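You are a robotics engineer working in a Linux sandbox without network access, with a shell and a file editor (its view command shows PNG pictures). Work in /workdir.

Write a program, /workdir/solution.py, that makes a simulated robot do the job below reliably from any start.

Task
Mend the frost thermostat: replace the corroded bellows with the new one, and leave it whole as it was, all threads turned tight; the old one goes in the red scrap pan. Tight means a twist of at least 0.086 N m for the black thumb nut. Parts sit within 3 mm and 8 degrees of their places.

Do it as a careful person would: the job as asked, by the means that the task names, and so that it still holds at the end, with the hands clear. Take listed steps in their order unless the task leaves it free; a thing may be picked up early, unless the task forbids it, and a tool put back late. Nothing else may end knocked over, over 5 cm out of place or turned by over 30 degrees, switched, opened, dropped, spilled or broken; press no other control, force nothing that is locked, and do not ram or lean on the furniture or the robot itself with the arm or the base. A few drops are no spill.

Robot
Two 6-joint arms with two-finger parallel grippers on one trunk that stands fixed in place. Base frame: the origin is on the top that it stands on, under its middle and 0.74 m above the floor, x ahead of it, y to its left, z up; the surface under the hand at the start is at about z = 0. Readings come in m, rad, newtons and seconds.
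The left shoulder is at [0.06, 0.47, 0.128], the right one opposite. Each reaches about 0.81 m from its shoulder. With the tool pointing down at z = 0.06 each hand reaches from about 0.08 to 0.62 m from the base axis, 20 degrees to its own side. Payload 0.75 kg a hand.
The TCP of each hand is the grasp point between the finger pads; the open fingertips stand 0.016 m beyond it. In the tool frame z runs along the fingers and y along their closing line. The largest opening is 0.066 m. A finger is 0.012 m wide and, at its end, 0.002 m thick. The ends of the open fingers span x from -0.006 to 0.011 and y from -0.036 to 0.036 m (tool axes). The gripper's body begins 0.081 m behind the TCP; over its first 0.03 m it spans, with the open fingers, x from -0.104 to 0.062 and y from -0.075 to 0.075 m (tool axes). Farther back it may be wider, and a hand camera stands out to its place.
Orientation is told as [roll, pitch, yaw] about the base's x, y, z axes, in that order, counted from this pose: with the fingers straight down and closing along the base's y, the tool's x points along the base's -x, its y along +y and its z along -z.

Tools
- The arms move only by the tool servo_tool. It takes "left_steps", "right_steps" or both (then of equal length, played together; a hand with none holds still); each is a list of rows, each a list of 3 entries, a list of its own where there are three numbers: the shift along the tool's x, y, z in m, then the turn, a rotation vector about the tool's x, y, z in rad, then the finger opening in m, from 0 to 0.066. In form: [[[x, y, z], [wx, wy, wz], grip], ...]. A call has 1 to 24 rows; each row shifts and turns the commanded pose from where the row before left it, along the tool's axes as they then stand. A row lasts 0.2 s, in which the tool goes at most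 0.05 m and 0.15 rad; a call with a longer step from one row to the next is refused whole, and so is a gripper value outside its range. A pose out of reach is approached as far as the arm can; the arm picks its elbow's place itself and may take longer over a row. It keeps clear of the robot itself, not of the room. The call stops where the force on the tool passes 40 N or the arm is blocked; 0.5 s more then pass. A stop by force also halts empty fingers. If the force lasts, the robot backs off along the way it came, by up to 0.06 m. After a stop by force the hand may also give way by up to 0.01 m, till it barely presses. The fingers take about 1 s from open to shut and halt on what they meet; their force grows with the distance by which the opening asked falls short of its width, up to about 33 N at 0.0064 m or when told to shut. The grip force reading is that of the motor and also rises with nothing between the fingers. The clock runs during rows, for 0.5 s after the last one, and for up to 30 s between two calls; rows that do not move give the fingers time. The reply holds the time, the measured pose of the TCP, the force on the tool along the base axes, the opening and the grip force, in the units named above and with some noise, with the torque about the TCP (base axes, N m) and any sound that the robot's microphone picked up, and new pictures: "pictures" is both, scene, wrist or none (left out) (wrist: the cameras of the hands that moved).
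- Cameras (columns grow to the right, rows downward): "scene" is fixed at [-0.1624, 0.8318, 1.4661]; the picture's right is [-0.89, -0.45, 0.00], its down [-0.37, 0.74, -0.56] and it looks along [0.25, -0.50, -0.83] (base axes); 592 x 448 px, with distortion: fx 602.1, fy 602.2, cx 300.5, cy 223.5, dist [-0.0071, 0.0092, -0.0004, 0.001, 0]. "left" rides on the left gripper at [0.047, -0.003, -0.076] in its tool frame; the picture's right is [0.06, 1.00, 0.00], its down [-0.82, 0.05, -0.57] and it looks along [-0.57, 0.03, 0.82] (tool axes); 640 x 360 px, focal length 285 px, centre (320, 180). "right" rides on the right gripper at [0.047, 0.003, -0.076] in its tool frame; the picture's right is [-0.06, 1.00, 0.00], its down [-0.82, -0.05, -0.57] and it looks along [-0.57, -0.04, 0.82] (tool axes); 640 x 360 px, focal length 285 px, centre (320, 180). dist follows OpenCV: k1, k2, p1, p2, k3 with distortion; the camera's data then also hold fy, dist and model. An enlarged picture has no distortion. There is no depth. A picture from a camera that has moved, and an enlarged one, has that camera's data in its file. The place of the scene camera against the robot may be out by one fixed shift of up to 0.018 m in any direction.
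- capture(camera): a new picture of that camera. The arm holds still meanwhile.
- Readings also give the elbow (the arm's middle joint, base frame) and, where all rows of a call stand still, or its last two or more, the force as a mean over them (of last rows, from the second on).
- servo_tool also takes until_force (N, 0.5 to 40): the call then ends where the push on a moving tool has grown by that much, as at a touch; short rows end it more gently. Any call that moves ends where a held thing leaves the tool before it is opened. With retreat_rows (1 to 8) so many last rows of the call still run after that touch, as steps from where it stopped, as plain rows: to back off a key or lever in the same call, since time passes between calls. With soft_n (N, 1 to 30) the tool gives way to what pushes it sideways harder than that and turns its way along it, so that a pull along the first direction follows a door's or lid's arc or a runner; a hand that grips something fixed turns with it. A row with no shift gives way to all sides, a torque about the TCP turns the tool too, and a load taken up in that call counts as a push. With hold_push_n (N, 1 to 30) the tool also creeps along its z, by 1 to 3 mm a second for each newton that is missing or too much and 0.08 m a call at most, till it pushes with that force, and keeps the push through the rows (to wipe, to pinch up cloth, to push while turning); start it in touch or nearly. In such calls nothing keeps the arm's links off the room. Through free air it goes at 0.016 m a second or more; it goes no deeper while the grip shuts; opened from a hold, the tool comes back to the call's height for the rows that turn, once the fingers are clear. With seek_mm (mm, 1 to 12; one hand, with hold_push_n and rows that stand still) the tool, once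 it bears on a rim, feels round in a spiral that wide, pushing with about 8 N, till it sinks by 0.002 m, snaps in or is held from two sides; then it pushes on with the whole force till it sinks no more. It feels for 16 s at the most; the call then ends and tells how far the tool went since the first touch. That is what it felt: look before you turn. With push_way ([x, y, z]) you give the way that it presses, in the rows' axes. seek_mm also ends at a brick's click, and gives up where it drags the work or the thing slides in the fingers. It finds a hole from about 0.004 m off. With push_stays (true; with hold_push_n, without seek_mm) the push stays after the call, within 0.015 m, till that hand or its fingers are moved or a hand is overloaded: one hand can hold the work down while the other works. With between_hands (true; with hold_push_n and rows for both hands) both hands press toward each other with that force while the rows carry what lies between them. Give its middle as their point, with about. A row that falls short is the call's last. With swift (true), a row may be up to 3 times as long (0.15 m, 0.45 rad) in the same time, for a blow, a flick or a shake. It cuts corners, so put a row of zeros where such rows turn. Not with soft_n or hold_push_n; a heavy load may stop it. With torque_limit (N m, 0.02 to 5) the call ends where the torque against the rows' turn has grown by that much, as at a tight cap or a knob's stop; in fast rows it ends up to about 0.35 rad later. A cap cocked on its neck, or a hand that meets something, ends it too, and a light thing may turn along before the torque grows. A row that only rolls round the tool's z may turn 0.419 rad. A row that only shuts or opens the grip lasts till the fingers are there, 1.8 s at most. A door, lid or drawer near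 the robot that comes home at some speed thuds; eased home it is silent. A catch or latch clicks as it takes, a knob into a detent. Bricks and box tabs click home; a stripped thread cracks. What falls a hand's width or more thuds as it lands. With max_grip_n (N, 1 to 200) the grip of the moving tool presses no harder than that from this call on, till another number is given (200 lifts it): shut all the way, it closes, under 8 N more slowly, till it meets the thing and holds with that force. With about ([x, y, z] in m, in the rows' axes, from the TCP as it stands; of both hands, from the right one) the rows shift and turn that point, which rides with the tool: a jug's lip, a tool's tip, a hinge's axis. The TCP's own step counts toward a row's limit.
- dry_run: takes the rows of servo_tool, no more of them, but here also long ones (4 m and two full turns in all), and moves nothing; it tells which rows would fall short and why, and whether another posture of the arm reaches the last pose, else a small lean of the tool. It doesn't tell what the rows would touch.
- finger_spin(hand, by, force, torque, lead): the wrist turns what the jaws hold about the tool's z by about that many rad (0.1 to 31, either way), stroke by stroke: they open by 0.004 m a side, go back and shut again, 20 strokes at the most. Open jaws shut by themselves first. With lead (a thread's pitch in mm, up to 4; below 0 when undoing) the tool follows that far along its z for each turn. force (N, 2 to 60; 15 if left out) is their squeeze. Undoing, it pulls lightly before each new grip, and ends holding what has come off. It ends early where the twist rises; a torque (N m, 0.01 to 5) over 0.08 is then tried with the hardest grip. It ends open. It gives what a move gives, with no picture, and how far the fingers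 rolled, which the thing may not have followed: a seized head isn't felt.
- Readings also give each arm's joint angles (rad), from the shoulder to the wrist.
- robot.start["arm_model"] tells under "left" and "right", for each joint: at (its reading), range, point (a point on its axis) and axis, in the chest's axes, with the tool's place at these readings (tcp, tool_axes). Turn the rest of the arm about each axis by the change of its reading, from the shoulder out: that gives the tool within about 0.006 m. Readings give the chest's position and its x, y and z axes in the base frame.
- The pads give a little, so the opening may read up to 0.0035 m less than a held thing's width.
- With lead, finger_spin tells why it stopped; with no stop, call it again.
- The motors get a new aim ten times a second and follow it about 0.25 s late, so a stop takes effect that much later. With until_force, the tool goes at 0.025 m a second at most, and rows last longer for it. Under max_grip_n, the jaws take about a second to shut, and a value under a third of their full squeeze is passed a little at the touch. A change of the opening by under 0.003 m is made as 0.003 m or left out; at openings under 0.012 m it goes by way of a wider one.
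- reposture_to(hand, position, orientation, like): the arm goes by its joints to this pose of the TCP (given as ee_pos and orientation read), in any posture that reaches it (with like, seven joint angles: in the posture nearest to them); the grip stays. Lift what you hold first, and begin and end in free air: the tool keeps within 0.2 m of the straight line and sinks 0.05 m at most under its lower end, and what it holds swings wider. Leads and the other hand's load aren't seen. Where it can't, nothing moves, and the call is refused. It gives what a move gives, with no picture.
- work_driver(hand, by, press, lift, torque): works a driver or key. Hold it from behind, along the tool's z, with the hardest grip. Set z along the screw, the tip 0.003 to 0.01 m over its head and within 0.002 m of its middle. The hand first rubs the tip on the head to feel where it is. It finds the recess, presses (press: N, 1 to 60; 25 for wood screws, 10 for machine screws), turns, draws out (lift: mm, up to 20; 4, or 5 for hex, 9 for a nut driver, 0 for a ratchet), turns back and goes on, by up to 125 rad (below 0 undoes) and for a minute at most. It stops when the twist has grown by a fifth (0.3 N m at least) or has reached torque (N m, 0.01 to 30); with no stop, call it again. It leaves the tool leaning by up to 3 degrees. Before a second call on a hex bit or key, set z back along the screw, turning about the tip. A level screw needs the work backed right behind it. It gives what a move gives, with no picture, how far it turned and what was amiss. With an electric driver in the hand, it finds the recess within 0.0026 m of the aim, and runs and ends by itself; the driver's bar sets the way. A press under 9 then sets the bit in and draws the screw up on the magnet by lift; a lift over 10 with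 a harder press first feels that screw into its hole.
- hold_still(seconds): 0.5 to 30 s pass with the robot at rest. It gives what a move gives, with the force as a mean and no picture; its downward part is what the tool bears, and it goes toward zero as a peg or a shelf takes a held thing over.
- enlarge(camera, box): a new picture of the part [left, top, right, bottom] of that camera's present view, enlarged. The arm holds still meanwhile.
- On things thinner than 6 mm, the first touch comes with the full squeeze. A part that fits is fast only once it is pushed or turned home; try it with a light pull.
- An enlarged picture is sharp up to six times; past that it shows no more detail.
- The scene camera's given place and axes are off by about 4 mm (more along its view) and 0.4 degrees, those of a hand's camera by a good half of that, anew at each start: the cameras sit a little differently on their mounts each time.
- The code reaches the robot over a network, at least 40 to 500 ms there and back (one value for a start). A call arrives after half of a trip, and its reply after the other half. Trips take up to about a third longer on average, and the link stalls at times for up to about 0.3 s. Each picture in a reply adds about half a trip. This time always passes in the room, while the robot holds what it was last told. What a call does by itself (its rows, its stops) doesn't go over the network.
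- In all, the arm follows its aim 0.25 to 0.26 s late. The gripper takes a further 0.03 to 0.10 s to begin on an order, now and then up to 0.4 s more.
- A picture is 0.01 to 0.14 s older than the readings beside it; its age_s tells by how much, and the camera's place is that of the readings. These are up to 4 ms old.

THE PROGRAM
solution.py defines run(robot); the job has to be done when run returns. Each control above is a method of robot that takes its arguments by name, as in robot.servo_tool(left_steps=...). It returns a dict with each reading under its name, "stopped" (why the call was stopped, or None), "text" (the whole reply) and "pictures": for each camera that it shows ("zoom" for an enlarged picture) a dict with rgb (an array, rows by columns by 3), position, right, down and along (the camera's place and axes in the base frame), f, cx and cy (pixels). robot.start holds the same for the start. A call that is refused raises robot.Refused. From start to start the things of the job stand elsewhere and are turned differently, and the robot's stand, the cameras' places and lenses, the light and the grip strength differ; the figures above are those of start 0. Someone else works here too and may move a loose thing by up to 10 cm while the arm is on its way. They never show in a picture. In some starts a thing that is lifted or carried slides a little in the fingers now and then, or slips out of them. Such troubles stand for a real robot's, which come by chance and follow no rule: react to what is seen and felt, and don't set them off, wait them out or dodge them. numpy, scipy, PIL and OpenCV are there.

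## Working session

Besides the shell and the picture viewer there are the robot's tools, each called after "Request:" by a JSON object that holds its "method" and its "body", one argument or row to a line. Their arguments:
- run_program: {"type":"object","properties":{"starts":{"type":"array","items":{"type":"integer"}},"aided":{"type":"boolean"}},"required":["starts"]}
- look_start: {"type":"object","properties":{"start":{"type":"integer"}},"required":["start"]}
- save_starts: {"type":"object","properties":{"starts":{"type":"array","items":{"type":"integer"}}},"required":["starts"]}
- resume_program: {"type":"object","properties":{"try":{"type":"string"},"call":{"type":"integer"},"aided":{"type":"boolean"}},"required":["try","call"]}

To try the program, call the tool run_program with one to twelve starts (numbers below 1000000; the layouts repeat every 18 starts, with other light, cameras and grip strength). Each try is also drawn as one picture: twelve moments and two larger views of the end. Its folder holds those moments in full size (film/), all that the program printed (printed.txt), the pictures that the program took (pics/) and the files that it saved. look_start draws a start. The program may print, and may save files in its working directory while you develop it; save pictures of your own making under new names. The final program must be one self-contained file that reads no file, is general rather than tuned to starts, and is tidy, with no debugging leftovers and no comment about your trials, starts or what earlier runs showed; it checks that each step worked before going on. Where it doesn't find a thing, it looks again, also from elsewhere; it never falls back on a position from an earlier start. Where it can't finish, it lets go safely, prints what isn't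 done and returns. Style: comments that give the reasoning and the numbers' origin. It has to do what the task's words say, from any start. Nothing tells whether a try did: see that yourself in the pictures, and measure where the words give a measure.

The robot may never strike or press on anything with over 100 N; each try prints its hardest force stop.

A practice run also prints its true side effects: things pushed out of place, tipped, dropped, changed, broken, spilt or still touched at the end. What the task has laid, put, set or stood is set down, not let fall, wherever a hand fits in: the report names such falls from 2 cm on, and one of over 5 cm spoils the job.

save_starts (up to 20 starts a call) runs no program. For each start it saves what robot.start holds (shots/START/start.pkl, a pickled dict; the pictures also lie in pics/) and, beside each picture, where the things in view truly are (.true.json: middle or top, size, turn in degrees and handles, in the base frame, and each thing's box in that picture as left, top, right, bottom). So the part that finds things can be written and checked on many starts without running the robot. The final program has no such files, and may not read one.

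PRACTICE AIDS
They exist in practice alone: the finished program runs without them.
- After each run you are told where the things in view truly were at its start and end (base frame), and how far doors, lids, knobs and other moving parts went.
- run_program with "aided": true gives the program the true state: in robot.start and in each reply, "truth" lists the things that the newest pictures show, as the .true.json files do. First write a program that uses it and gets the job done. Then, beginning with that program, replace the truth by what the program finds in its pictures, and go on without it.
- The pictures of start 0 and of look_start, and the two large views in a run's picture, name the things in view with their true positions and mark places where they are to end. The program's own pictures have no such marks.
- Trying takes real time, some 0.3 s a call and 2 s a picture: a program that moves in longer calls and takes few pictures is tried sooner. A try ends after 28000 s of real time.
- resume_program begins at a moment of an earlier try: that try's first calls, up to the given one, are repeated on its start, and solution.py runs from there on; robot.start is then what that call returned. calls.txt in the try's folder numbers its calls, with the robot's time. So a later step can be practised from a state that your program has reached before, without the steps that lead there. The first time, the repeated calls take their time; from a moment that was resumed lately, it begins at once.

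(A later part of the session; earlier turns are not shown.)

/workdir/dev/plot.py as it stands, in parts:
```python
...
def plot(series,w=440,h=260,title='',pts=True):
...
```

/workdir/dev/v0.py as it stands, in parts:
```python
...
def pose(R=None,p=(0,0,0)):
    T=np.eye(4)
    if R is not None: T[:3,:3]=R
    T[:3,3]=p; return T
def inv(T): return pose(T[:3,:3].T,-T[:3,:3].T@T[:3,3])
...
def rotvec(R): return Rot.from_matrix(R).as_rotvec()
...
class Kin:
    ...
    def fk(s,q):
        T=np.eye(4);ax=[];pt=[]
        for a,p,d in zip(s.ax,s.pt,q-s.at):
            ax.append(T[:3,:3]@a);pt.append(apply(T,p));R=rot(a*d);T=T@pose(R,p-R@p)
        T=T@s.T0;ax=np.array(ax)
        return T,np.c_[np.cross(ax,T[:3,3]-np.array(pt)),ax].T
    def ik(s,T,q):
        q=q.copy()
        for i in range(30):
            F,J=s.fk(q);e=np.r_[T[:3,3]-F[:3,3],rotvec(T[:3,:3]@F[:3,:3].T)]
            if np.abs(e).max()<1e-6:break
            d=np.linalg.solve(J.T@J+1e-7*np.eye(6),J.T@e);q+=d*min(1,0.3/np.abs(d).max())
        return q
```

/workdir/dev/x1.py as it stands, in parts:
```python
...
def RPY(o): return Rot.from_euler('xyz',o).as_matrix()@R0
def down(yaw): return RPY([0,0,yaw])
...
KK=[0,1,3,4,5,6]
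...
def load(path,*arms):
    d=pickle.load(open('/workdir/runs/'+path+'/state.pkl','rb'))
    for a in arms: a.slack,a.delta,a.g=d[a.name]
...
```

```bash
cd /workdir; cat dev/v0.py; cat dev/x1.py; cat dev/m0.py; cat dev/e12.py
```

```text
import numpy as np, cv2
from scipy.spatial.transform import Rotation as Rot
MM=0.001
def pose(R=None,p=(0,0,0)):
    T=np.eye(4)
    if R is not None: T[:3,:3]=R
    T[:3,3]=p; return T
def inv(T): return pose(T[:3,:3].T,-T[:3,:3].T@T[:3,3])
def rot(v): return Rot.from_rotvec(v).as_matrix()
def rotvec(R): return Rot.from_matrix(R).as_rotvec()
def flat(x,y,yaw,z=0): return pose(rot([0,0,yaw]),(x,y,z))
def apply(T,P): return np.asarray(P)@T[:3,:3].T+T[:3,3]
COL=dict(table=(80,105,70),cream=(225,210,180),black=(42,38,35),grey=(85,80,80),silver=(190,185,180),steel=(190,185,175),white=(220,215,200),red=(190,35,25),brass=(200,155,60),finger=(35,32,28),rust=(75,55,35),hole=(25,25,25),green=(25,140,45))
MATS=list(COL)
LOGC=np.log(np.array([COL[m] for m in MATS])+20.)
def box(mat,x0,x1,y0,y1,z0,z1): return ('box',MATS.index(mat),np.array([x0,y0,z0])*MM,np.array([x1,y1,z1])*MM)
def cyl(mat,x,y,r,z0,z1): return ('cyl',MATS.index(mat),np.array([x-r,y-r,z0])*MM,np.array([x+r,y+r,z1])*MM)
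def cast(solids,o,d):
    """depth along rays d from o; face id (solid*4+face); material"""
    best=np.full(len(d),np.inf); face=np.full(len(d),-1); mat=np.zeros(len(d),int)
    d=np.where(np.abs(d)<1e-9,1e-9,d)
    for k,(kind,m,lo,hi) in enumerate(solids):
        a=(lo-o)/d; b=(hi-o)/d; near=np.minimum(a,b); far=np.maximum(a,b)
        if kind=='cyl':
            c=o[:2]-(lo[:2]+hi[:2])/2; r=(hi[0]-lo[0])/2
            A=d[:,0]**2+d[:,1]**2; B=d[:,:2]@c; disc=B*B-A*(c@c-r*r); s=np.sqrt(np.maximum(disc,0))
            near[:,0]=near[:,1]=(-B-s)/A; far[:,0]=far[:,1]=np.where(disc>0,(-B+s)/A,-np.inf)
        t=near.max(1); hit=(t<far.min(1))&(t>0)&(t<best)
        best[hit]=t[hit]; face[hit]=4*k+near[hit].argmax(1); mat[hit]=m
    return best,face,mat
def outline(solids,eye,step):
    P=[];D=[];I=[]
    def line(a,b,k):
        n=max(1,int(np.linalg.norm(b-a)/step)); t=(np.arange(n)+.5)/n
        P.append(a+t[:,None]*(b-a)); D.append(np.tile((b-a)/np.linalg.norm(b-a),(n,1))); I.append(np.full(n,k))
    for k,(kind,m,lo,hi) in enumerate(solids):
        if kind=='box':
            for ax in range(3):
                u,v=(ax+1)%3,(ax+2)%3
                for a in (lo,hi):
                    for b in (lo,hi):
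                        p=lo.copy();p[u]=a[u];p[v]=b[v];q=p.copy();q[ax]=hi[ax];line(p,q,k)
        else:
            c=(lo[:2]+hi[:2])/2;r=(hi[0]-lo[0])/2;n=max(8,int(2*np.pi*r/step));a=np.arange(n)*2*np.pi/n
            for z in ((lo[2],hi[2]) if hi[2]-lo[2]>0.3*MM else (hi[2],)):
                P.append(np.c_[c[0]+r*np.cos(a),c[1]+r*np.sin(a),np.full(n,z)]);D.append(np.c_[-np.sin(a),np.cos(a),np.zeros(n)]);I.append(np.full(n,k))
            e=eye[:2]-c;L=np.linalg.norm(e)
            if L>r and hi[2]-lo[2]>step:
                for s in (-1,1):
                    a=np.arctan2(e[1],e[0])+s*np.arccos(r/L);p=c+r*np.array([np.cos(a),np.sin(a)])
                    line(np.r_[p,lo[2]],np.r_[p,hi[2]],k)
    return np.vstack(P),np.vstack(D),np.concatenate(I)
class View:
    def __init__(s,pic):
        s.rgb=pic['rgb'];s.f=pic['f'];s.c=np.array([pic['cx'],pic['cy']])-OFF
        s.T=pose(np.c_[pic['right'],pic['down'],pic['along']],pic['position']); s.T[:3,:3]=Rot.from_matrix(s.T[:3,:3]).as_matrix()
        s.log=cv2.GaussianBlur(np.log(s.rgb.astype(np.float32)+20),(0,0),0.7)
        s.h,s.w=s.rgb.shape[:2]; s.mask=np.zeros((s.h,s.w),np.uint8)
    def px(s,P): return P[...,:2]/P[...,2:]*s.f+s.c
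    def rays(s,uv): return np.c_[(uv-s.c)/s.f,np.ones(len(uv))]
    def at(s,uv):
        uv=uv.astype(np.float32); return cv2.remap(s.log,uv[...,0],uv[...,1],cv2.INTER_LINEAR,borderMode=cv2.BORDER_REPLICATE)
OFF=0.5
def edges(v,solids,T,others=(),px=4):
    """T: part in camera"""
    Ti=inv(T);eye=Ti[:3,3]
    mid=np.mean([(s[2]+s[3])/2 for s in solids],0)
    P,D,I=outline(solids,eye,px*np.linalg.norm(eye-mid)/v.f)
    Pc=apply(T,P);uv=v.px(Pc);t=v.px(apply(T,P+1e-4*D))-uv;ln=np.linalg.norm(t,axis=1);t/=ln[:,None]+1e-12;n=np.c_[-t[:,1],t[:,0]]
    ok=(Pc[:,2]>0.02)&(uv[:,0]>3)&(uv[:,0]<v.w-4)&(uv[:,1]>3)&(uv[:,1]<v.h-4)&(ln>0.3e-4*v.f/Pc[:,2])
    ok[ok]=v.mask[uv[ok,1].astype(int),uv[ok,0].astype(int)]==0
    P,Pc,uv,n,I=P[ok],Pc[ok],uv[ok],n[ok],I[ok]
    N=len(P)
    r=v.rays(np.vstack([uv-.1*n,uv+.1*n,uv-2*n,uv+2*n]))
    d,f,m=cast(solids,eye,r@T[:3,:3])
    own=f.copy()
    for k,(sol,To) in enumerate(others):
        d2,f2,m2=cast(sol,inv(To)[:3,3],r@To[:3,:3]);h=d2<d;d[h]=d2[h];f[h]=1000*(k+1)+f2[h];m[h]=m2[h]
    d,f,m=d.reshape(4,N),f.reshape(4,N),m.reshape(4,N)
    ok=(np.minimum(d[0],d[1])>Pc[:,2]-0.8*MM)&(f[0]!=f[1])&((f[0]//4==I)|(f[1]//4==I))&(m[0]==m[2])&(m[1]==m[3])
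    diff=LOGC[m[1]]-LOGC[m[0]]
    return P[ok],uv[ok],n[ok],diff[ok],I[ok]
def profile(v,uv,n,diff,R):
    s=np.arange(-R-1,R+1.01,0.5);t=np.c_[n[:,1],-n[:,0]]
    p=sum(v.at(uv[:,None]+n[:,None]*s[None,:,None]+k*t[:,None]) for k in (-1.2,0,1.2))/3
    g=p[:,4:]-p[:,:-4];L=np.linalg.norm(diff,axis=1)
    sc=np.where((L>0.4)[:,None],np.einsum('nsc,nc->ns',g,diff/(L[:,None]+1e-9)),0.5*np.linalg.norm(g,axis=2))
    return s[2:-2],np.maximum(sc,0)
def fit(v,solids,T,sig_t,sig_r,others=(),ranges=(12,6,3,2),pivot=None,info=None):
    T0=T.copy();T=T.copy()
    pivot=np.mean([(s[2]+s[3])/2 for s in solids],0) if pivot is None else np.array(pivot)
    W0=np.diag(1/np.r_[np.ones(3)*sig_t,np.ones(3)*sig_r]**2)
    for R in ranges:
        P,uv,n,diff,I=edges(v,solids,T,others)
        s,sc=profile(v,uv,n,diff,R)
        peak=np.zeros_like(sc,bool);peak[:,1:-1]=(sc[:,1:-1]>=sc[:,:-2])&(sc[:,1:-1]>sc[:,2:])
        sub=np.zeros_like(sc);den=sc[:,:-2]-2*sc[:,1:-1]+sc[:,2:]
        sub[:,1:-1]=np.clip(0.25*(sc[:,:-2]-sc[:,2:])/np.minimum(den,-1e-9),-.25,.25)
        pos=s+sub;q=np.where(peak,sc**2/(sc**2+0.15**2),0)*np.sqrt(np.minimum(sc,1))
        for it in range(6):
            sg=max(0.6,R*0.6*0.75**it)
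            Pc=apply(T,P);cur=np.einsum('ni,ni->n',v.px(Pc)-uv,n)
            e=pos-cur[:,None];lk=q*np.exp(-e*e/(2*sg*sg));k=lk.argmax(1);ar=np.arange(len(P))
            r=e[ar,k];w=lk[ar,k]/(lk[ar,k]+0.1)
            a=np.c_[n,-np.einsum('ni,ni->n',n,Pc[:,:2])/Pc[:,2]]*(v.f/Pc[:,2])[:,None]@T[:3,:3]
            J=np.c_[a,np.cross(P-pivot,a)]
            w2=w/(sg*2.)**2
            x0=np.r_[T[:3,:3].T@(apply(T0,pivot)-apply(T,pivot)),rotvec(T[:3,:3].T@T0[:3,:3])]
            H=J.T@(J*w2[:,None])+W0
            dx=np.linalg.solve(H,J.T@(w2*r)+W0@x0);Rd=rot(dx[3:])
            T=T@pose(Rd,dx[:3]+pivot-Rd@pivot)
    if info is not None: info.update(P=P,uv=uv,n=n,r=r,w=w,H=H,I=I,found=uv+n*pos[ar,k][:,None],diff=diff)
    return T,w.mean()
def draw(v,solids,T,info=None,others=(),sc=2,crop=None):
    im=cv2.resize(v.rgb,None,fx=sc,fy=sc,interpolation=cv2.INTER_CUBIC)
    P,uv,n,diff,I=edges(v,solids,T,others,px=3)
    for p in uv: cv2.circle(im,tuple(np.round(((p+.5)*sc-.5)*16).astype(int)),12,(255,0,255),-1,cv2.LINE_AA,4)
    if crop: im=im[crop[1]*sc:crop[3]*sc,crop[0]*sc:crop[2]*sc]
    return im
class Kin:
    def __init__(s,m):
        k=[0,1,3,4,5,6];s.at=np.array(m['at'])[k];s.pt=np.array(m['point'])[k]+[0,0,0.128];s.ax=np.array(m['axis'])[k];s.ax/=np.linalg.norm(s.ax,axis=1)[:,None]
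        s.range=np.array(m['range'])[k];s.T0=pose(Rot.from_matrix(np.array(m['tool_axes']).T).as_matrix(),np.array(m['tcp'])+[0,0,0.128])
    def fk(s,q):
        T=np.eye(4);ax=[];pt=[]
        for a,p,d in zip(s.ax,s.pt,q-s.at):
            ax.append(T[:3,:3]@a);pt.append(apply(T,p));R=rot(a*d);T=T@pose(R,p-R@p)
        T=T@s.T0;ax=np.array(ax)
        return T,np.c_[np.cross(ax,T[:3,3]-np.array(pt)),ax].T
    def ik(s,T,q):
        q=q.copy()
        for i in range(30):
            F,J=s.fk(q);e=np.r_[T[:3,3]-F[:3,3],rotvec(T[:3,:3]@F[:3,:3].T)]
            if np.abs(e).max()<1e-6:break
            d=np.linalg.solve(J.T@J+1e-7*np.eye(6),J.T@e);q+=d*min(1,0.3/np.abs(d).max())
        return q
import pickle
R0=np.diag([-1.,1,-1])
np.set_printoptions(precision=2,suppress=True,linewidth=200)
def RPY(o): return Rot.from_euler('xyz',o).as_matrix()@R0
def down(yaw): return RPY([0,0,yaw])
BAND=np.radians([.12,1.05,.42,.18,.22,.2]);BIAS=np.radians([0,-1.0,.3,0,.2,0])
KK=[0,1,3,4,5,6]
def nominal_cam(name):
    s=1 if name=='left' else -1
    R=rot([0,0,-s*0.06])@np.c_[[0,1,0],[-np.cos(np.radians(35)),0,-np.sin(np.radians(35))],[-np.sin(np.radians(35)),0,np.cos(np.radians(35))]]
    return pose(R,(0.047,-s*0.003,-0.076))
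LOG=[];HIDE=('vented cover','temperature knob')
def keep(tag,r,**kw):
    LOG.append((tag,r,kw)); pickle.dump(LOG,open('log.pkl','wb'))
def truth(r): return {t['name']:t for t in r['truth']}
class Arm:
    def __init__(s,robot,name,model=None):
        s.robot=robot;s.name=name;s.K=Kin(model or robot.start['arm_model'][name]);s.slack=np.zeros(6);s.delta=np.zeros(6);s.g=0.066;s.cam=nominal_cam(name);s.take(robot.start)
    def take(s,r):
        n=s.name;s.r=r
        s.read=pose(RPY(r[n+'_orientation']),r[n+'_ee_pos']);s.q=s.K.ik(s.read,np.array(r[n+'_joint angles'])[KK]);s.w=r[n+'_gripper_width'];s.F=np.array(r[n+'_contact_force'])
    @property
    def T(s): return s.K.fk(s.q+s.delta)[0]
    def step(s,T,g=None,speed=0.03,wait=0,gain=0.9,**kw):
        g=s.g if g is None else g;s.g=g
        q0=s.q.copy();qt=s.K.ik(T,q0+s.delta)-s.delta;e=qt-q0
        want=np.where(np.abs(e)>np.radians(.03),np.sign(e),s.slack)
        qc=q0+BIAS+s.slack*BAND;q1=qc+gain*(want-s.slack)*BAND;q2=q1+e
        A,B,C=(s.K.fk(q)[0] for q in (qc,q1,q2))
        rows=[]
        for a,b in ((A,B),(B,C)):
            dr=rotvec(a[:3,:3].T@b[:3,:3]);d=b[:3,3]-a[:3,3];n=max(1,int(np.ceil(max(np.linalg.norm(d)/speed,np.linalg.norm(dr)/0.14))))
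            for i in range(n): rows.append([((a[:3,:3]@rot(dr*i/n)).T@d/n).tolist(),(dr/n).tolist(),g])
        rows+=[[[0,0,0],[0,0,0],g]]*wait
        for i in range(0,len(rows),24):
            r=s.robot.servo_tool(**{s.name+'_steps':rows[i:i+24]},**kw)
            if r['stopped']:break
        s.take(r);s.slack=np.clip(s.slack+((q2-qc)-(s.q-q0))/BAND,-1,1)
        return r
    def grip(s,g,wait=2,**kw):
        s.g=g;r=s.robot.servo_tool(**{s.name+'_steps':[[[0,0,0],[0,0,0],g]]*(1+wait)},**kw);s.take(r);return r
    def err(s,T):
        H=s.T;return np.r_[(H[:3,3]-T[:3,3])*1000,np.degrees(rotvec(H[:3,:3]@T[:3,:3].T))]
    def go(s,T,tol=0.5,n=6,tag='',**kw):
        es=[]
        for i in range(n):
            r=s.step(T,**kw);e=s.err(T);es.append(round(float(np.linalg.norm(e[:3])),1))
            if np.linalg.norm(e[:2])<tol and abs(e[2])<2*tol:break
        print(tag,s.name,'go',es,e,'F',s.F,'w',s.w,r['stopped']);return r
    def look(s,M,TP,tag,sig=(0.002,0.01),ranges=(8,4,2)):
        r=s.robot.capture(camera=s.name);keep(tag,r,q=s.q,delta=s.delta.copy(),TP=TP,w=s.w,name=s.name)
        v=View(r['pictures'][s.name]);v.mask=fmask(v,s)
        T,q=fit(v,M,inv(s.T@s.cam)@TP,*sig,ranges=ranges)
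        s.delta=s.K.ik(TP@inv(T)@inv(s.cam),s.q+s.delta)-s.q
        print(tag,'look',round(q,2),np.degrees(s.delta));cv2.imwrite(f'v_{len(LOG):02d}_{tag}.png',draw(v,M,T)[...,::-1])
    def snap(s,tag,zoom=None):
        r=s.robot.capture(camera=s.name) if zoom is None else s.robot.enlarge(camera=s.name,box=zoom)
        keep(tag,r,q=s.q,delta=s.delta.copy(),w=s.w,name=s.name,T=s.T)
        p=r['pictures'][s.name if zoom is None else 'zoom'];cv2.imwrite(f'v_{len(LOG):02d}_{tag}.png',p['rgb'][...,::-1]);return r
def fmask(v,a):
    m=np.zeros((v.h,v.w),np.uint8)
    for sg in (-1,1):
        P=np.array([[x,sg*(a.w/2+y),z] for x,y,z in [(7,-1,17),(-7,-1,17),(7,4,17),(-7,4,17),(15,-1,-40),(-15,-1,-40),(17,30,-40),(-15,30,-40)]],float)
        P[:,0]*=MM;P[:,2]*=MM;P[:,1]=sg*(a.w/2+np.array([-1,-1,4,4,-1,-1,30,30])*MM)
        uv=v.px(apply(inv(a.cam),P));cv2.fillConvexPoly(m,cv2.convexHull(uv.astype(np.int32)),1)
    return cv2.dilate(m,np.ones((5,5)))
COVER=[box('cream',-62,62,-28,28,10,57),box('black',-62,62,-28,28,0,10)]
KNOB=[cyl('grey',8,0,22,58,60.5),cyl('grey',8,0,16,60.5,76.5),cyl('silver',8,0,12,76.5,76.7)]
def at(TP,x,y,z,yaw): return TP@pose(down(np.radians(yaw)),np.array([x,y,z])*MM)
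def save(*arms): pickle.dump({a.name:(a.slack,a.delta,a.g) for a in arms},open('state.pkl','wb'))
def load(path,*arms):
    d=pickle.load(open('/workdir/runs/'+path+'/state.pkl','rb'))
    for a in arms: a.slack,a.delta,a.g=d[a.name]
def tp(r,name='thermostat wall plate'):
    t=truth(r)[name];return flat(*t['centre'][:2],np.radians(t['yaw']))
def tell(r,full=False): print([(t['name'],t.get('centre'),t.get('size') if full else '',t.get('yaw'),t.get('tilt'),t.get('foot_top_z')) for t in r['truth'] if t['name'] not in ('leaflet','scrap pan','red scrap pan','spares tray','new bellows')+HIDE])
def tilted(TP,x,y,z,yaw,tilt=0,tip=(0.002,0,0.016)):
    R=rot([0,0,np.radians(yaw)])@rot([0,-np.radians(tilt),0])@R0
    return TP@pose(R,np.array([x,y,z])*MM-R@tip)
def resume(robot,start,path):
    st=pickle.load(open(f'/workdir/shots/{start}/start.pkl','rb'))
    r=robot.hold_still(seconds=0.5)
    class P: pass
    arms=[]
    for n in ('right','left'):
        p=P();p.start=r;a=Arm(p,n,st['arm_model'][n]);a.robot=robot;arms.append(a)
    load(path,*arms);return arms
def sound(r): return [l for l in r['text'].split('\n') if 'sound' in l or 'hear' in l]
def nudge(a,d,speed=0.002,**kw):
    d=np.array(d)*MM;n=max(1,int(np.ceil(np.linalg.norm(d)/speed)));q0=a.q.copy();dq=np.linalg.lstsq(a.K.fk(a.q+a.delta)[1],np.r_[d,0,0,0],rcond=1e-3)[0]
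    r=a.robot.servo_tool(**{a.name+'_steps':[[(a.T[:3,:3].T@d/n).tolist(),[0,0,0],a.g]]*n},**kw);a.take(r)
    a.slack=np.clip(a.slack+(dq-(a.q-q0))/BAND,-1,1);return r
def inP(TP,a): return (inv(TP)@a.T@[0.002,0,0.016,1])[:3]*1000
def roll(a,ang,step=0.3,dz=0,**kw):
    n=max(1,int(np.ceil(abs(ang)/step)))
    r=a.robot.servo_tool(**{a.name+'_steps':[[[0,0,dz*MM/n],[0,0,ang/n],a.g]]*n},**kw);a.take(r);return r
def brief(r): return ' | '.join(l for l in r['text'].split('\n') if not l.startswith(('left_','right_','chest','t:')))
PAR=dict(tx0=-56.,tx1=-42.,ty=17.,tz=23.,px=56.5,py=22.5,pr=2.5,pz=14.5,postr=4.5,studr=2.5,barz0=35.,barz1=41.,rx=12.,ry=11.,rz=48.,hr=5.,hz=52.,nr=7.7,nh=3.,spr=3.,ringr=11.,ringi=8.,ringz=13.,br=19.,bz0=14.,bz1=30.,hole=3.,pl=62.,pw=28.,ph=10.,bl=47.,bw=12.,nz=51.)
def models(P):
    g=type('P',(),P)
    plate=[box('black',-g.pl,g.pl,-g.pw,g.pw,0,g.ph),box('white',g.tx0,g.tx1,-g.ty,g.ty,10,g.tz)]+[cyl('steel',x,0,g.postr,10,35) for x in (-30,46)]+[cyl('steel',x,0,g.studr,35,48.5) for x in (-30,46)]
    bridge=[box('steel',8-g.bl,8+g.bl,-g.bw,g.bw,g.barz0,g.barz1),box('red',8-g.rx,8+g.rx,-g.ry,g.ry,g.barz1,g.rz),cyl('brass',8,0,g.hr,g.rz,g.hz),cyl('brass',8,0,g.spr,g.hz,67)]
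    nuts=[cyl('black',x,0,g.nr,41,g.nz) for x in (-30,46)]
    old=[cyl('rust',8,0,g.br,g.bz0,g.bz1)]
    return plate,bridge,nuts,old
PLATE,BRIDGE,NUTS,OLD=models(PAR)
def run(robot):
    a,b=resume(robot,13,'014_start13');TP=flat(0.257,-0.104,np.radians(-74));M=PLATE+BRIDGE+NUTS+OLD
    tip=(0,0,0.016)
    a.grip(.03,wait=0)
    a.go(tilted(TP,46,0,65,30,0,tip),tol=.7,n=3);a.look(M,TP,'n')
    a.go(tilted(TP,46,0,55,30,0,tip),tol=.4,n=5);a.look(M,TP,'n')
    a.go(tilted(TP,46,0,44,30,0,tip),tol=.4,n=5,speed=.005);a.look(M,TP,'n')
    r=a.grip(0,max_grip_n=200);print(a.w,r['right_grip_force']);a.snap('g',[240,70,400,160])
    nudge(a,[0,0,-12]);print(a.F,inP(TP,a))
    for i in range(4):
        r=roll(a,-0.3,.1);print(a.F,r['right_torque'],inP(TP,a),a.w,brief(r));tell(a.snap('r'))
    nudge(a,[0,0,8])
    for i in range(3):
        r=robot.finger_spin(hand='right',by=-6.28,lead=-1.0);a.take(r);print(r['t'],a.F,inP(TP,a),a.w,brief(r));tell(a.snap('r'))
    save(a,b)
```

```bash
cd /workdir; ls runs/014_start13 runs/015_start13 runs/015_start13/film start0/pics; cat runs/015_start13/printed.txt | cut -c1-400; cat shots/13/pics/*scene.true.json
```

```text
runs/014_start13:
calls.txt
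film
film.png
log.pkl
pics
printed.txt
solution.py
state.pkl
v_01_c.png
v_02_c.png
v_03_inside.png
v_04_in.png
v_05_inz.png
v_06_in.png
v_07_inz.png
v_08_in.png
v_09_inz.png
v_10_in.png
v_11_inz.png
v_12_in.png
v_13_inz.png
v_14_in.png
v_15_inz.png

runs/015_start13:
calls.txt
film
film.png
log.pkl
pics
printed.txt
solution.py
state.pkl
v_01_n.png
v_02_n.png
v_03_n.png
v_04_g.png
v_05_r.png
v_06_r.png
v_07_r.png
v_08_r.png
v_09_r.png
v_10_r.png
v_11_r.png

runs/015_start13/film:
00_122s.png
01_129s.png
02_138s.png
03_146s.png
04_154s.png
05_162s.png
06_171s.png
07_181s.png
08_191s.png
09_202s.png
10_257s.png
11_262s.png

start0/pics:
000_left.json
000_left.png
000_right.json
000_right.png
000_scene.json
000_scene.png
 right go [2.0, 0.5] [-0.07 -0.46 -0.1   0.05  0.19  0.43] F [ 5.4 10.2 -2.4] w 0.0301 None
n look 0.61 [ 0.06 -0.95  0.62  1.67 -1.21 -1.5 ]
 right go [1.7, 2.9, 2.2, 2.1, 1.3] [-1.16  0.52  0.13  0.08 -0.08  0.14] F [-0.9 -1.1 -8. ] w 0.0301 None
n look 0.57 [ 0.11 -0.95  0.61  1.56 -1.2  -1.47]
 right go [2.5, 1.0, 1.4, 1.5, 0.7] [-0.02  0.6   0.43  0.06 -0.14 -0.17] F [-1.6 -2.1 -7.1] w 0.0301 None
n look 0.54 [ 0.13 -1.06  0.7   1.57 -1.3  -1.49]
0.0139 33.0
[ 3.7  7.3 10. ] [40.51  3.11 45.19]
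[1.  2.3 2.5] [0.12, -0.09, -0.09] [39.4   2.43 45.25] 0.0139 right joints allow a turn about the tool's z of: [1.571, -4.538]
[('thermostat wall plate', [0.246, -0.105, 0.025], '', -55.0, 0, [0.0, 0.049]), ('switch bridge', [0.251, -0.112, 0.05], '', -55.0, 0, [0.033, 0.068]), ('black thumb nut', [0.273, -0.143, 0.046], '', -55.0, 0, [0.041, 0.051]), ('corroded bellows', [0.252, -0.112, 0.022], '', -55.0, 0, [0.011, 0.032])]
[2.4 5.7 4.8] [-0.33, 0.36, -0.16] [40.53  1.6  45.1 ] 0.0139 right joints allow a turn about the tool's z of: [1.745, -4.189]
[('thermostat wall plate', [0.236, -0.115, 0.025], '', -38.0, 0, [0.0, 0.049]), ('switch bridge', [0.243, -0.12, 0.05], '', -38.0, 0, [0.033, 0.068]), ('black thumb nut', [0.273, -0.143, 0.046], '', -37.0, 0, [0.041, 0.051]), ('corroded bellows', [0.243, -0.12, 0.022], '', -38.0, 0, [0.011, 0.032])]
[3.7 6.  5.8] [-0.39, 0.35, -0.18] [40.96  1.34 45.08] 0.0139 right joints allow a turn about the tool's z of: [2.094, -3.84]
[('thermostat wall plate', [0.23, -0.127, 0.025], '', -20.0, 0, [0.0, 0.049]), ('switch bridge', [0.237, -0.129, 0.05], '', -20.0, 0, [0.033, 0.068]), ('black thumb nut', [0.273, -0.143, 0.046], '', -20.0, 0, [0.041, 0.051]), ('corroded bellows', [0.238, -0.129, 0.022], '', -21.0, 0, [0.011, 0.032])]
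[3.1 4.8 5.8] [-0.25, 0.28, -0.24] [41.85  1.25 44.96] 0.0139 right joints allow a turn about the tool's z of: [2.443, -3.665]
[('thermostat wall plate', [0.227, -0.14, 0.025], '', -3.0, 0, [0.0, 0.049]), ('switch bridge', [0.235, -0.14, 0.05], '', -4.0, 0, [0.033, 0.068]), ('black thumb nut', [0.273, -0.143, 0.046], '', -3.0, 0, [0.041, 0.051]), ('corroded bellows', [0.235, -0.14, 0.022], '', -4.0, 0, [0.011, 0.032])]
256.9 [-1.2 -2.7 -1.3] [40.47 -4.76 42.42] 0.0226 fingers rolled: -3.316 | strokes: 2 | stopped: the grip shut on nothing
[('thermostat wall plate', [0.311, -0.139, 0.025], '', -171.0, 0, [0.0, 0.049]), ('switch bridge', [0.303, -0.141, 0.05], '', -171.0, 0, [0.033, 0.068]), ('black thumb nut', [0.265, -0.147, 0.046], '', -170.0, 0, [0.041, 0.051]), ('corroded bellows', [0.303, -0.141, 0.022], '', -171.0, 0, [0.011, 0.032])]
259.4 [-1.2 -2.1  0.1] [40.38 -4.73 42.52] 0.0218 fingers rolled: 0.0 | strokes: 0 | stopped: the jaws are shut, and hold nothing
[('thermostat wall plate', [0.311, -0.14, 0.025], '', -171.0, 0, [0.0, 0.049]), ('switch bridge', [0.303, -0.141, 0.051], '', -171.0, 0, [0.033, 0.068]), ('black thumb nut', [0.265, -0.147, 0.046], '', -170.0, 0, [0.041, 0.051]), ('corroded bellows', [0.303, -0.141, 0.022], '', -172.0, 0, [0.011, 0.032])]
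261.9 [0.  1.4 2. ] [40.31 -4.84 42.53] 0.0218 fingers rolled: 0.0 | strokes: 0 | stopped: the jaws are shut, and hold nothing
[('thermostat wall plate', [0.311, -0.14, 0.025], '', -172.0, 0, [0.0, 0.049]), ('switch bridge', [0.303, -0.141, 0.051], '', -172.0, 0, [0.033, 0.068]), ('black thumb nut', [0.265, -0.146, 0.046], '', -171.0, 0, [0.041, 0.051]), ('corroded bellows', [0.303, -0.141, 0.022], '', -172.0, 0, [0.011, 0.032])]
{"time_s": 0.0, "things": [{"name": "thermostat wall plate", "centre": [0.26, -0.099, 0.025], "size": [0.124, 0.056, 0.049], "yaw": -76.0, "tilt": 0, "foot_top_z": [0.0, 0.049], "box": [235, 250, 292, 288]}, {"name": "new bellows", "centre": [0.159, 0.18, 0.015], "size": [0.038, 0.038, 0.021], "yaw": -76.0, "tilt": 0, "foot_top_z": [0.004, 0.025], "box": [175, 356, 202, 382]}, {"name": "vented cover", "centre": [0.26, -0.099, 0.034], "size": [0.124, 0.056, 0.047], "yaw": -76.0, "tilt": 0, "foot_top_z": [0.01, 0.057], "box": [233, 222, 292, 283]}, {"name": "temperature knob", "centre": [0.262, -0.107, 0.067], "size": [0.044, 0.044, 0.019], "yaw": -76.0, "tilt": 0, "foot_top_z": [0.058, 0.077], "box": [254, 225, 278, 245]}, {"name": "red scrap pan", "top": [0.24, -0.32, 0.004], "size": [0.128, 0.108], "yaw": -90.0}, {"name": "scrap pan", "centre": [0.24, -0.32, 0.015], "size": [0.14, 0.12, 0.03], "yaw": -90.0, "tilt": 0, "foot_top_z": [0.0, 0.03], "box": [296, 189, 388, 247]}, {"name": "leaflet", "centre": [0.477, -0.041, 0.133], "size": [0.42, 0.193, 0.265], "yaw": -85.0, "tilt": 0, "foot_top_z": [0.0, 0.265], "box": [25, 77, 266, 312]}]}
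```

View /workdir/start0/pics/000_scene.png

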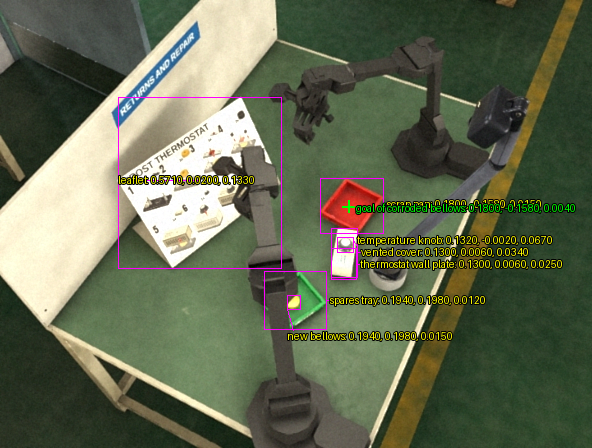

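```bash
cd /workdir; cat dev/mont.py; python3 dev/mont.py /tmp/a.png 2 1 runs/014_start13/v_04_in.png runs/014_start13/v_05_inz.png runs/014_start13/v_08_in.png runs/014_start13/v_09_inz.png runs/014_start13/v_12_in.png runs/014_start13/v_13_inz.png runs/014_start13/v_14_in.png runs/014_start13/v_15_inz.png
```

```text
import sys
from PIL import Image, ImageDraw
# usage: mont.py out cols [scale] files...
out=sys.argv[1]; cols=int(sys.argv[2]); sc=float(sys.argv[3]); fs=sys.argv[4:]
ims=[Image.open(f).convert('RGB') for f in fs]
ims=[i.resize((int(i.width*sc),int(i.height*sc)),Image.LANCZOS) for i in ims]
w=max(i.width for i in ims);h=max(i.height for i in ims)
W=Image.new('RGB',(w*cols,h*((len(ims)+cols-1)//cols)))
for k,i in enumerate(ims):
    ImageDraw.Draw(i).text((3,3),fs[k].split('/')[-1],fill=(255,255,0))
    W.paste(i,((k%cols)*w,(k//cols)*h))
W.save(out)
```

View /tmp/a.png

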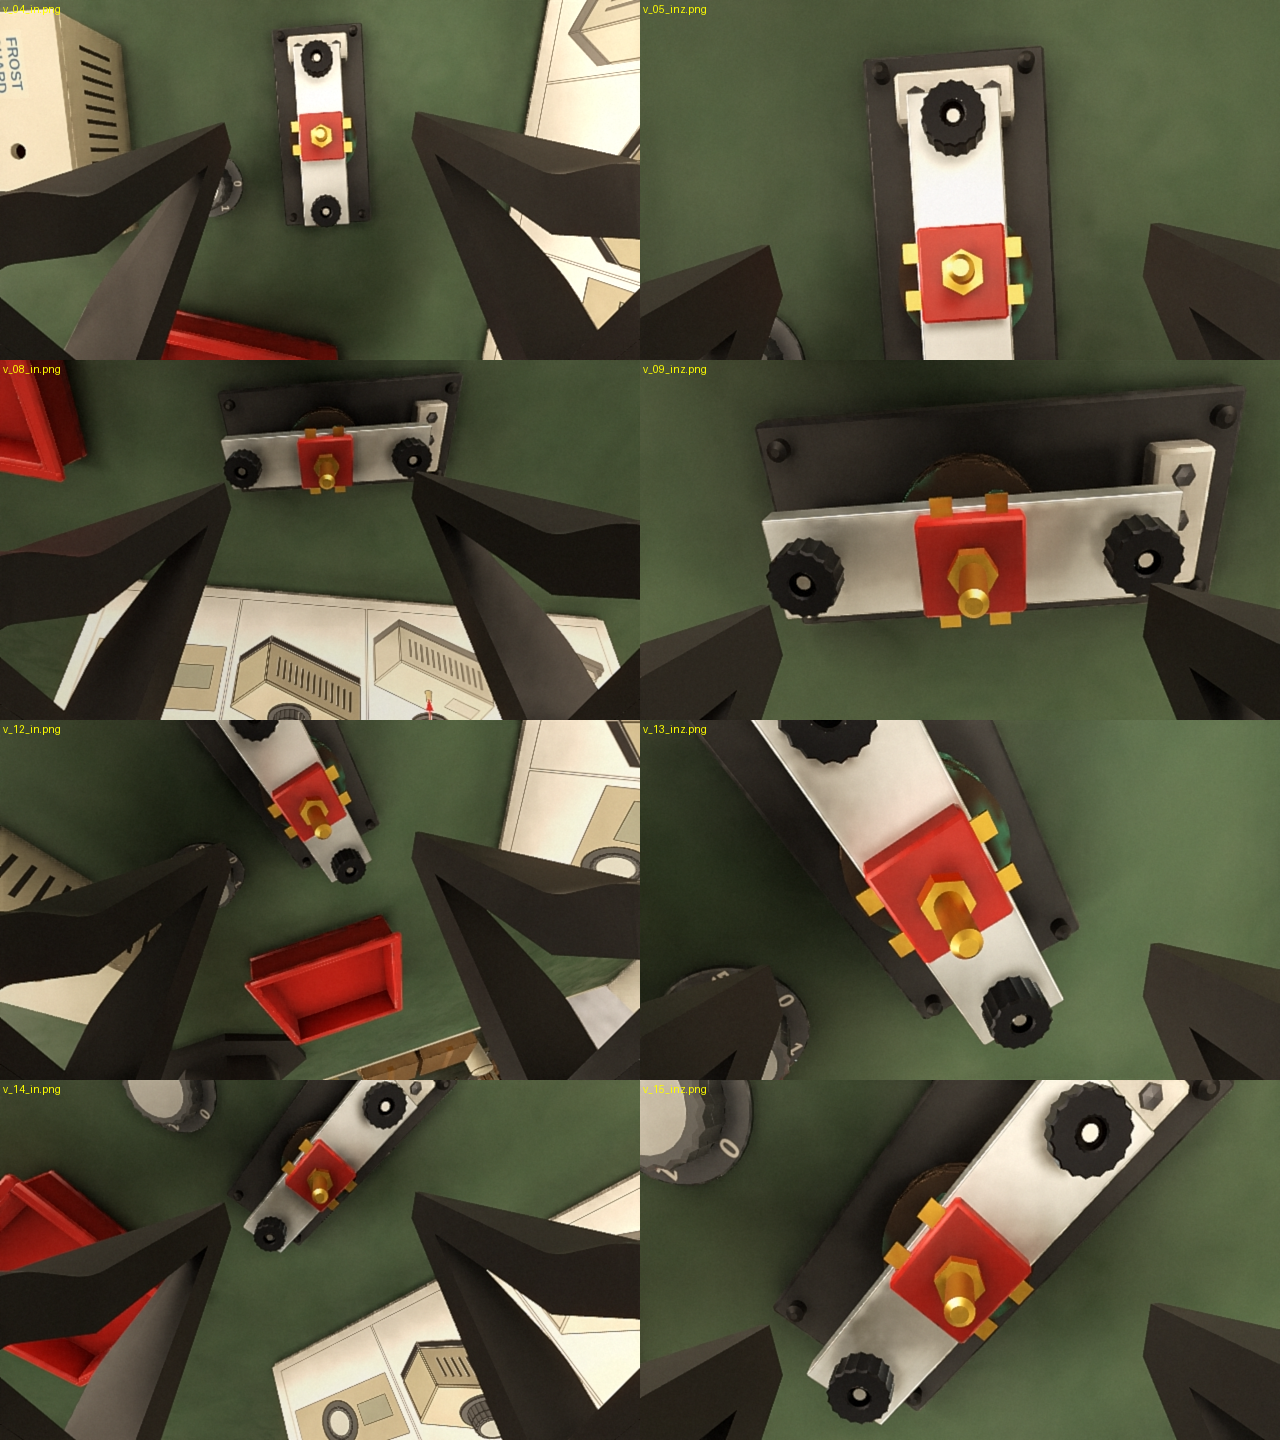

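```bash
cd /workdir; cat > dev/i1.py <<'EOF'
def run(robot):
    n='right';K=Kin(robot.start['arm_model'][n]);r=robot.start
    C=pose(RPY(r[n+'_orientation']),r[n+'_ee_pos']);qc=K.ik(C,np.array(r[n+'_joint angles'])[KK]);log=[]
    def rec(r,tag): log.append(dict(tag=tag,t=r['t'],qc=qc.copy(),C=C.copy(),q=np.array(r[n+'_joint angles'])[KK],p=r[n+'_ee_pos'],o=r[n+'_orientation'],F=r[n+'_contact_force'],M=r[n+'_torque']))
    rec(r,'start');r=robot.hold_still(seconds=1);rec(r,'start')
    def cmd(q,tag,rows=1,wait=0):
        nonlocal C,qc
        R=[]
        for i in range(rows):
            T=K.fk(qc+(q-qc)*(i+1)/rows)[0];D=inv(C)@T;R.append([D[:3,3].tolist(),rotvec(D[:3,:3]).tolist(),.066]);C=T
        qc=q.copy();r=robot.servo_tool(right_steps=R+[[[0,0,0],[0,0,0],.066]]*wait);rec(r,tag)
    cmd(qc.copy(),'zero',1,2)
    q0=K.ik(pose(down(0.5),(.27,-.15,.16)),qc);cmd(q0,'go',10,2)
    B=np.radians([.12,1.1,.45,.2,.25,.2])
    amp=B+np.radians(.8)
    for sg in (1,-1,1):
        for x in np.linspace(0,1,41)[1:] if sg==1 and len(log)<10 else np.linspace(-1,1,61)[1:]:
            cmd(q0+sg*x*amp,'ramp',1,0)
    for k in range(4): rec(robot.hold_still(seconds=2),'creep')
    rng=np.random.default_rng(0)
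    for k in range(60):
        cmd(q0+rng.choice([-1,1],6)*(B+np.radians(rng.uniform(0,1,6))),'rand',[1,3,8][k%3],0)
        cmd(qc.copy(),'wait',3,0)
    pickle.dump((log,robot.start['arm_model'][n]),open('id.pkl','wb'))
EOF
cat dev/v0.py dev/x1.py dev/i1.py > solution.py; cat dev/plot.py
```

```text
import numpy as np,cv2
def plot(series,w=440,h=260,title='',pts=True):
    im=np.full((h,w,3),255,np.uint8)
    X=np.concatenate([np.asarray(s[0],float) for s in series]);Y=np.concatenate([np.asarray(s[1],float) for s in series])
    x0,x1,y0,y1=X.min(),X.max()+1e-9,min(Y.min(),0),max(Y.max(),0)+1e-9
    f=lambda x,y:(int(40+(x-x0)/(x1-x0)*(w-50)),int(h-20-(y-y0)/(y1-y0)*(h-40)))
    cv2.line(im,f(x0,0),f(x1,0),(200,200,200))
    cols=[(255,0,0),(0,140,0),(0,0,255),(200,0,200),(0,160,200),(0,0,0)]
    for k,(x,y) in enumerate(series):
        p=[f(a,b) for a,b in zip(x,y)]
        for a,b in zip(p,p[1:]):cv2.line(im,a,b,cols[k%6],1,cv2.LINE_AA)
        if pts:
            for a in p:cv2.circle(im,a,2,cols[k%6],-1)
    for t,p in((f'{y1:.2f}',(0,22)),(f'{y0:.2f}',(0,h-20)),(f'{x0:.1f}',(35,h-5)),(f'{x1:.1f}',(w-40,h-5)),(title,(150,12))):cv2.putText(im,t,p,0,0.4,(0,0,0))
    return im
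```

Request:
{"method": "run_program", "body": {
  "starts": [13,31,49],
  "aided": true
}}

```text
start 13: the program ran to its end; ended at 325 s after 287 calls; force stops 0; side effects: none; picture: runs/016_start13/film.png
truly, at the start (base frame, m): thermostat wall plate middle [0.26, -0.099, 0.025], turned -76.0 degrees; new bellows middle [0.159, 0.18, 0.015], turned -76.0 degrees; vented cover middle [0.26, -0.099, 0.034], turned -76.0 degrees; temperature knob middle [0.262, -0.107, 0.067], turned -76.0 degrees; red scrap pan top [0.24, -0.32, 0.004], turned -90.0 degrees; scrap pan middle [0.24, -0.32, 0.015], turned -90.0 degrees; leaflet middle [0.477, -0.041, 0.133], turned -85.0 degrees
truly, at the end (base frame, m): thermostat wall plate middle [0.26, -0.099, 0.025], turned -76.0 degrees; new bellows middle [0.159, 0.18, 0.015], turned -76.0 degrees; vented cover middle [0.26, -0.099, 0.034], turned -76.0 degrees; temperature knob middle [0.262, -0.107, 0.067], turned -76.0 degrees; red scrap pan top [0.24, -0.32, 0.004], turned -90.0 degrees; scrap pan middle [0.24, -0.32, 0.015], turned -90.0 degrees; leaflet middle [0.477, -0.041, 0.133], turned -85.0 degrees; spares tray middle [0.159, 0.18, 0.012], turned -76.0 degrees

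start 31: the program ran to its end; ended at 344 s after 287 calls; force stops 0; side effects: none; picture: runs/016_start31/film.png
truly, at the start (base frame, m): thermostat wall plate middle [0.26, -0.099, 0.025], turned -76.0 degrees; new bellows middle [0.159, 0.18, 0.015], turned -76.0 degrees; vented cover middle [0.26, -0.099, 0.034], turned -76.0 degrees; temperature knob middle [0.262, -0.107, 0.067], turned -76.0 degrees; red scrap pan top [0.24, -0.32, 0.004], turned -90.0 degrees; leaflet middle [0.477, -0.041, 0.133], turned -85.0 degrees; scrap pan middle [0.24, -0.32, 0.015], turned -90.0 degrees; spares tray middle [0.159, 0.18, 0.012], turned -76.0 degrees
truly, at the end (base frame, m): thermostat wall plate middle [0.26, -0.099, 0.025], turned -76.0 degrees; new bellows middle [0.159, 0.18, 0.015], turned -76.0 degrees; vented cover middle [0.26, -0.099, 0.034], turned -76.0 degrees; temperature knob middle [0.262, -0.107, 0.067], turned -76.0 degrees; red scrap pan top [0.24, -0.32, 0.004], turned -90.0 degrees; leaflet middle [0.477, -0.041, 0.133], turned -85.0 degrees; scrap pan middle [0.24, -0.32, 0.015], turned -90.0 degrees; spares tray middle [0.159, 0.18, 0.012], turned -76.0 degrees

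start 49: the program ran to its end; ended at 295 s after 287 calls; force stops 0; side effects: none; picture: runs/016_start49/film.png
truly, at the start (base frame, m): thermostat wall plate middle [0.26, -0.099, 0.025], turned -76.0 degrees; new bellows middle [0.159, 0.18, 0.015], turned -76.0 degrees; vented cover middle [0.26, -0.099, 0.034], turned -76.0 degrees; temperature knob middle [0.262, -0.107, 0.067], turned -76.0 degrees; red scrap pan top [0.24, -0.32, 0.004], turned -90.0 degrees; leaflet middle [0.477, -0.041, 0.133], turned -85.0 degrees; spares tray middle [0.159, 0.18, 0.012], turned -76.0 degrees; scrap pan middle [0.24, -0.32, 0.015], turned -90.0 degrees
truly, at the end (base frame, m): thermostat wall plate middle [0.26, -0.099, 0.025], turned -76.0 degrees; new bellows middle [0.159, 0.18, 0.015], turned -76.0 degrees; vented cover middle [0.26, -0.099, 0.034], turned -76.0 degrees; temperature knob middle [0.262, -0.107, 0.067], turned -76.0 degrees; red scrap pan top [0.24, -0.32, 0.004], turned -90.0 degrees; leaflet middle [0.477, -0.041, 0.133], turned -85.0 degrees; scrap pan middle [0.24, -0.32, 0.015], turned -90.0 degrees; spares tray middle [0.159, 0.18, 0.012], turned -76.0 degrees
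```

```bash
cd /workdir; cat > /tmp/an.py <<'EOF'
import sys;sys.path.insert(0,'dev')
exec(open('dev/v0.py').read());exec(open('dev/x1.py').read())
from plot import plot
rows=[]
for st in (13,31,49):
    log,m=pickle.load(open(f'runs/016_start{st}/id.pkl','rb'));K=Kin(m)
    Q=[];TAU=[];D=[];E=[]
    for l in log:
        T=pose(RPY(l['o']),l['p']);q=K.ik(T,l['q']);F,J=K.fk(l['q']);E.append(np.r_[(F[:3,3]-T[:3,3])*1000,np.degrees(rotvec(F[:3,:3]@T[:3,:3].T))])
        Q.append(q);TAU.append(J.T@np.r_[l['F'],l['M']]);D.append(l['qc']-q)
    Q,TAU,D,E=map(np.array,(Q,TAU,D,E));print(st,'fk err',E.mean(0),E.std(0))
    print('first',np.degrees(D[:4]),TAU[:4])
    tag=np.array([l['tag'] for l in log]);QC=np.array([l['qc'] for l in log])
    ok=(tag=='ramp')|(tag=='wait')
    for j in range(6):
        c=np.polyfit(D[ok,j],TAU[ok,j],1);print(j,'K',c,'res deg',np.degrees(np.std(TAU[ok,j]-np.polyval(c,D[ok,j]))/abs(c[0])))
    k=tag=='ramp'
    rows.append(np.hstack([plot([(np.degrees(QC[k,j]-QC[3,j]),np.degrees(D[k,j]))],w=300,h=220,title=f'j{j}',pts=False) for j in range(6)]))
    rows.append(np.hstack([plot([(np.degrees(D[ok,j]),TAU[ok,j])],w=300,h=220,title=f'tau j{j}',pts=False) for j in range(6)]))
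cv2.imwrite('/tmp/a.png',np.vstack(rows))
EOF
python3 /tmp/an.py
```

```text
13 fk err [-0.09  0.03 -0.1  -0.01  0.01  0.01] [0.25 0.23 0.3  0.06 0.05 0.06]
first [[ 0.    0.    0.    0.    0.    0.  ]
 [ 0.02  0.01 -0.03  0.    0.02  0.02]
 [ 0.02  0.01 -0.03  0.    0.02  0.02]
 [ 0.08  0.18  0.53  0.4  -0.33  0.06]] [[ 0.06 -0.17  0.01  0.07  0.1  -0.01]
 [ 0.21  0.14 -0.81  0.16 -0.47 -0.01]
 [ 0.12 -0.25 -0.9   0.14 -0.27 -0.03]
 [-0.15 -1.97 -1.78 -0.06  0.11 -0.  ]]
0 K [-50.48  -0.23] res deg 0.27630425175840345
1 K [-74.18  -0.37] res deg 0.6082630801139026
2 K [-157.09   -1.29] res deg 0.5484609277312279
3 K [-26.87   0.33] res deg 0.3311051065404889
4 K [-36.56   0.12] res deg 1.4259709803142244
5 K [-3.16 -0.03] res deg 0.5928833166726003
31 fk err [ 0.05  0.03  0.01  0.    0.01 -0.  ] [0.25 0.24 0.29 0.07 0.05 0.06]
first [[ 0.    0.    0.    0.    0.    0.  ]
 [ 0.   -0.02 -0.02 -0.    0.04  0.  ]
 [ 0.    0.   -0.06 -0.    0.06 -0.  ]
 [ 0.26  0.11 -0.44  0.43 -0.35  0.35]] [[ 0.06 -0.02  0.06  0.05  0.03  0.04]
 [ 0.07 -0.26 -1.62  0.03 -0.56 -0.01]
 [ 0.13  0.32 -0.6   0.07 -0.46  0.02]
 [-0.3   1.03  4.13 -0.23  2.63 -0.04]]
0 K [-36.28  -0.17] res deg 0.42257479374353013
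1 K [-63.47  -0.4 ] res deg 0.6628475035771711
2 K [-118.15   -0.67] res deg 0.7825523184326019
3 K [-34.45   0.42] res deg 0.22572748673498633
4 K [-78.93   0.31] res deg 0.6632335070380666
5 K [-3.59 -0.04] res deg 0.4837626110325279
49 fk err [ 0.   -0.04  0.08  0.01 -0.01  0.  ] [0.25 0.24 0.29 0.06 0.05 0.06]
first [[ 0.    0.    0.    0.    0.    0.  ]
 [ 0.01  0.02  0.    0.16  0.04  0.05]
 [ 0.01  0.02  0.    0.16  0.04  0.05]
 [-0.12  0.4   0.43  0.53 -0.46 -0.17]] [[-0.01 -0.15 -0.   -0.02  0.1  -0.02]
 [-0.17  0.26  0.77 -0.08  0.13 -0.03]
 [-0.08 -0.02  0.47  0.01  0.1   0.  ]
 [-0.21 -1.81 -1.99 -0.05 -0.15 -0.03]]
0 K [-34.07  -0.1 ] res deg 0.4256076049049115
1 K [-72.52  -0.44] res deg 0.5600199740911282
2 K [-155.54   -1.17] res deg 0.5103240993186621
3 K [-23.79   0.21] res deg 0.3025835585376363
4 K [-48.17   0.19] res deg 1.0213628692024725
5 K [-3.01 -0.02] res deg 0.5743272862820399
```

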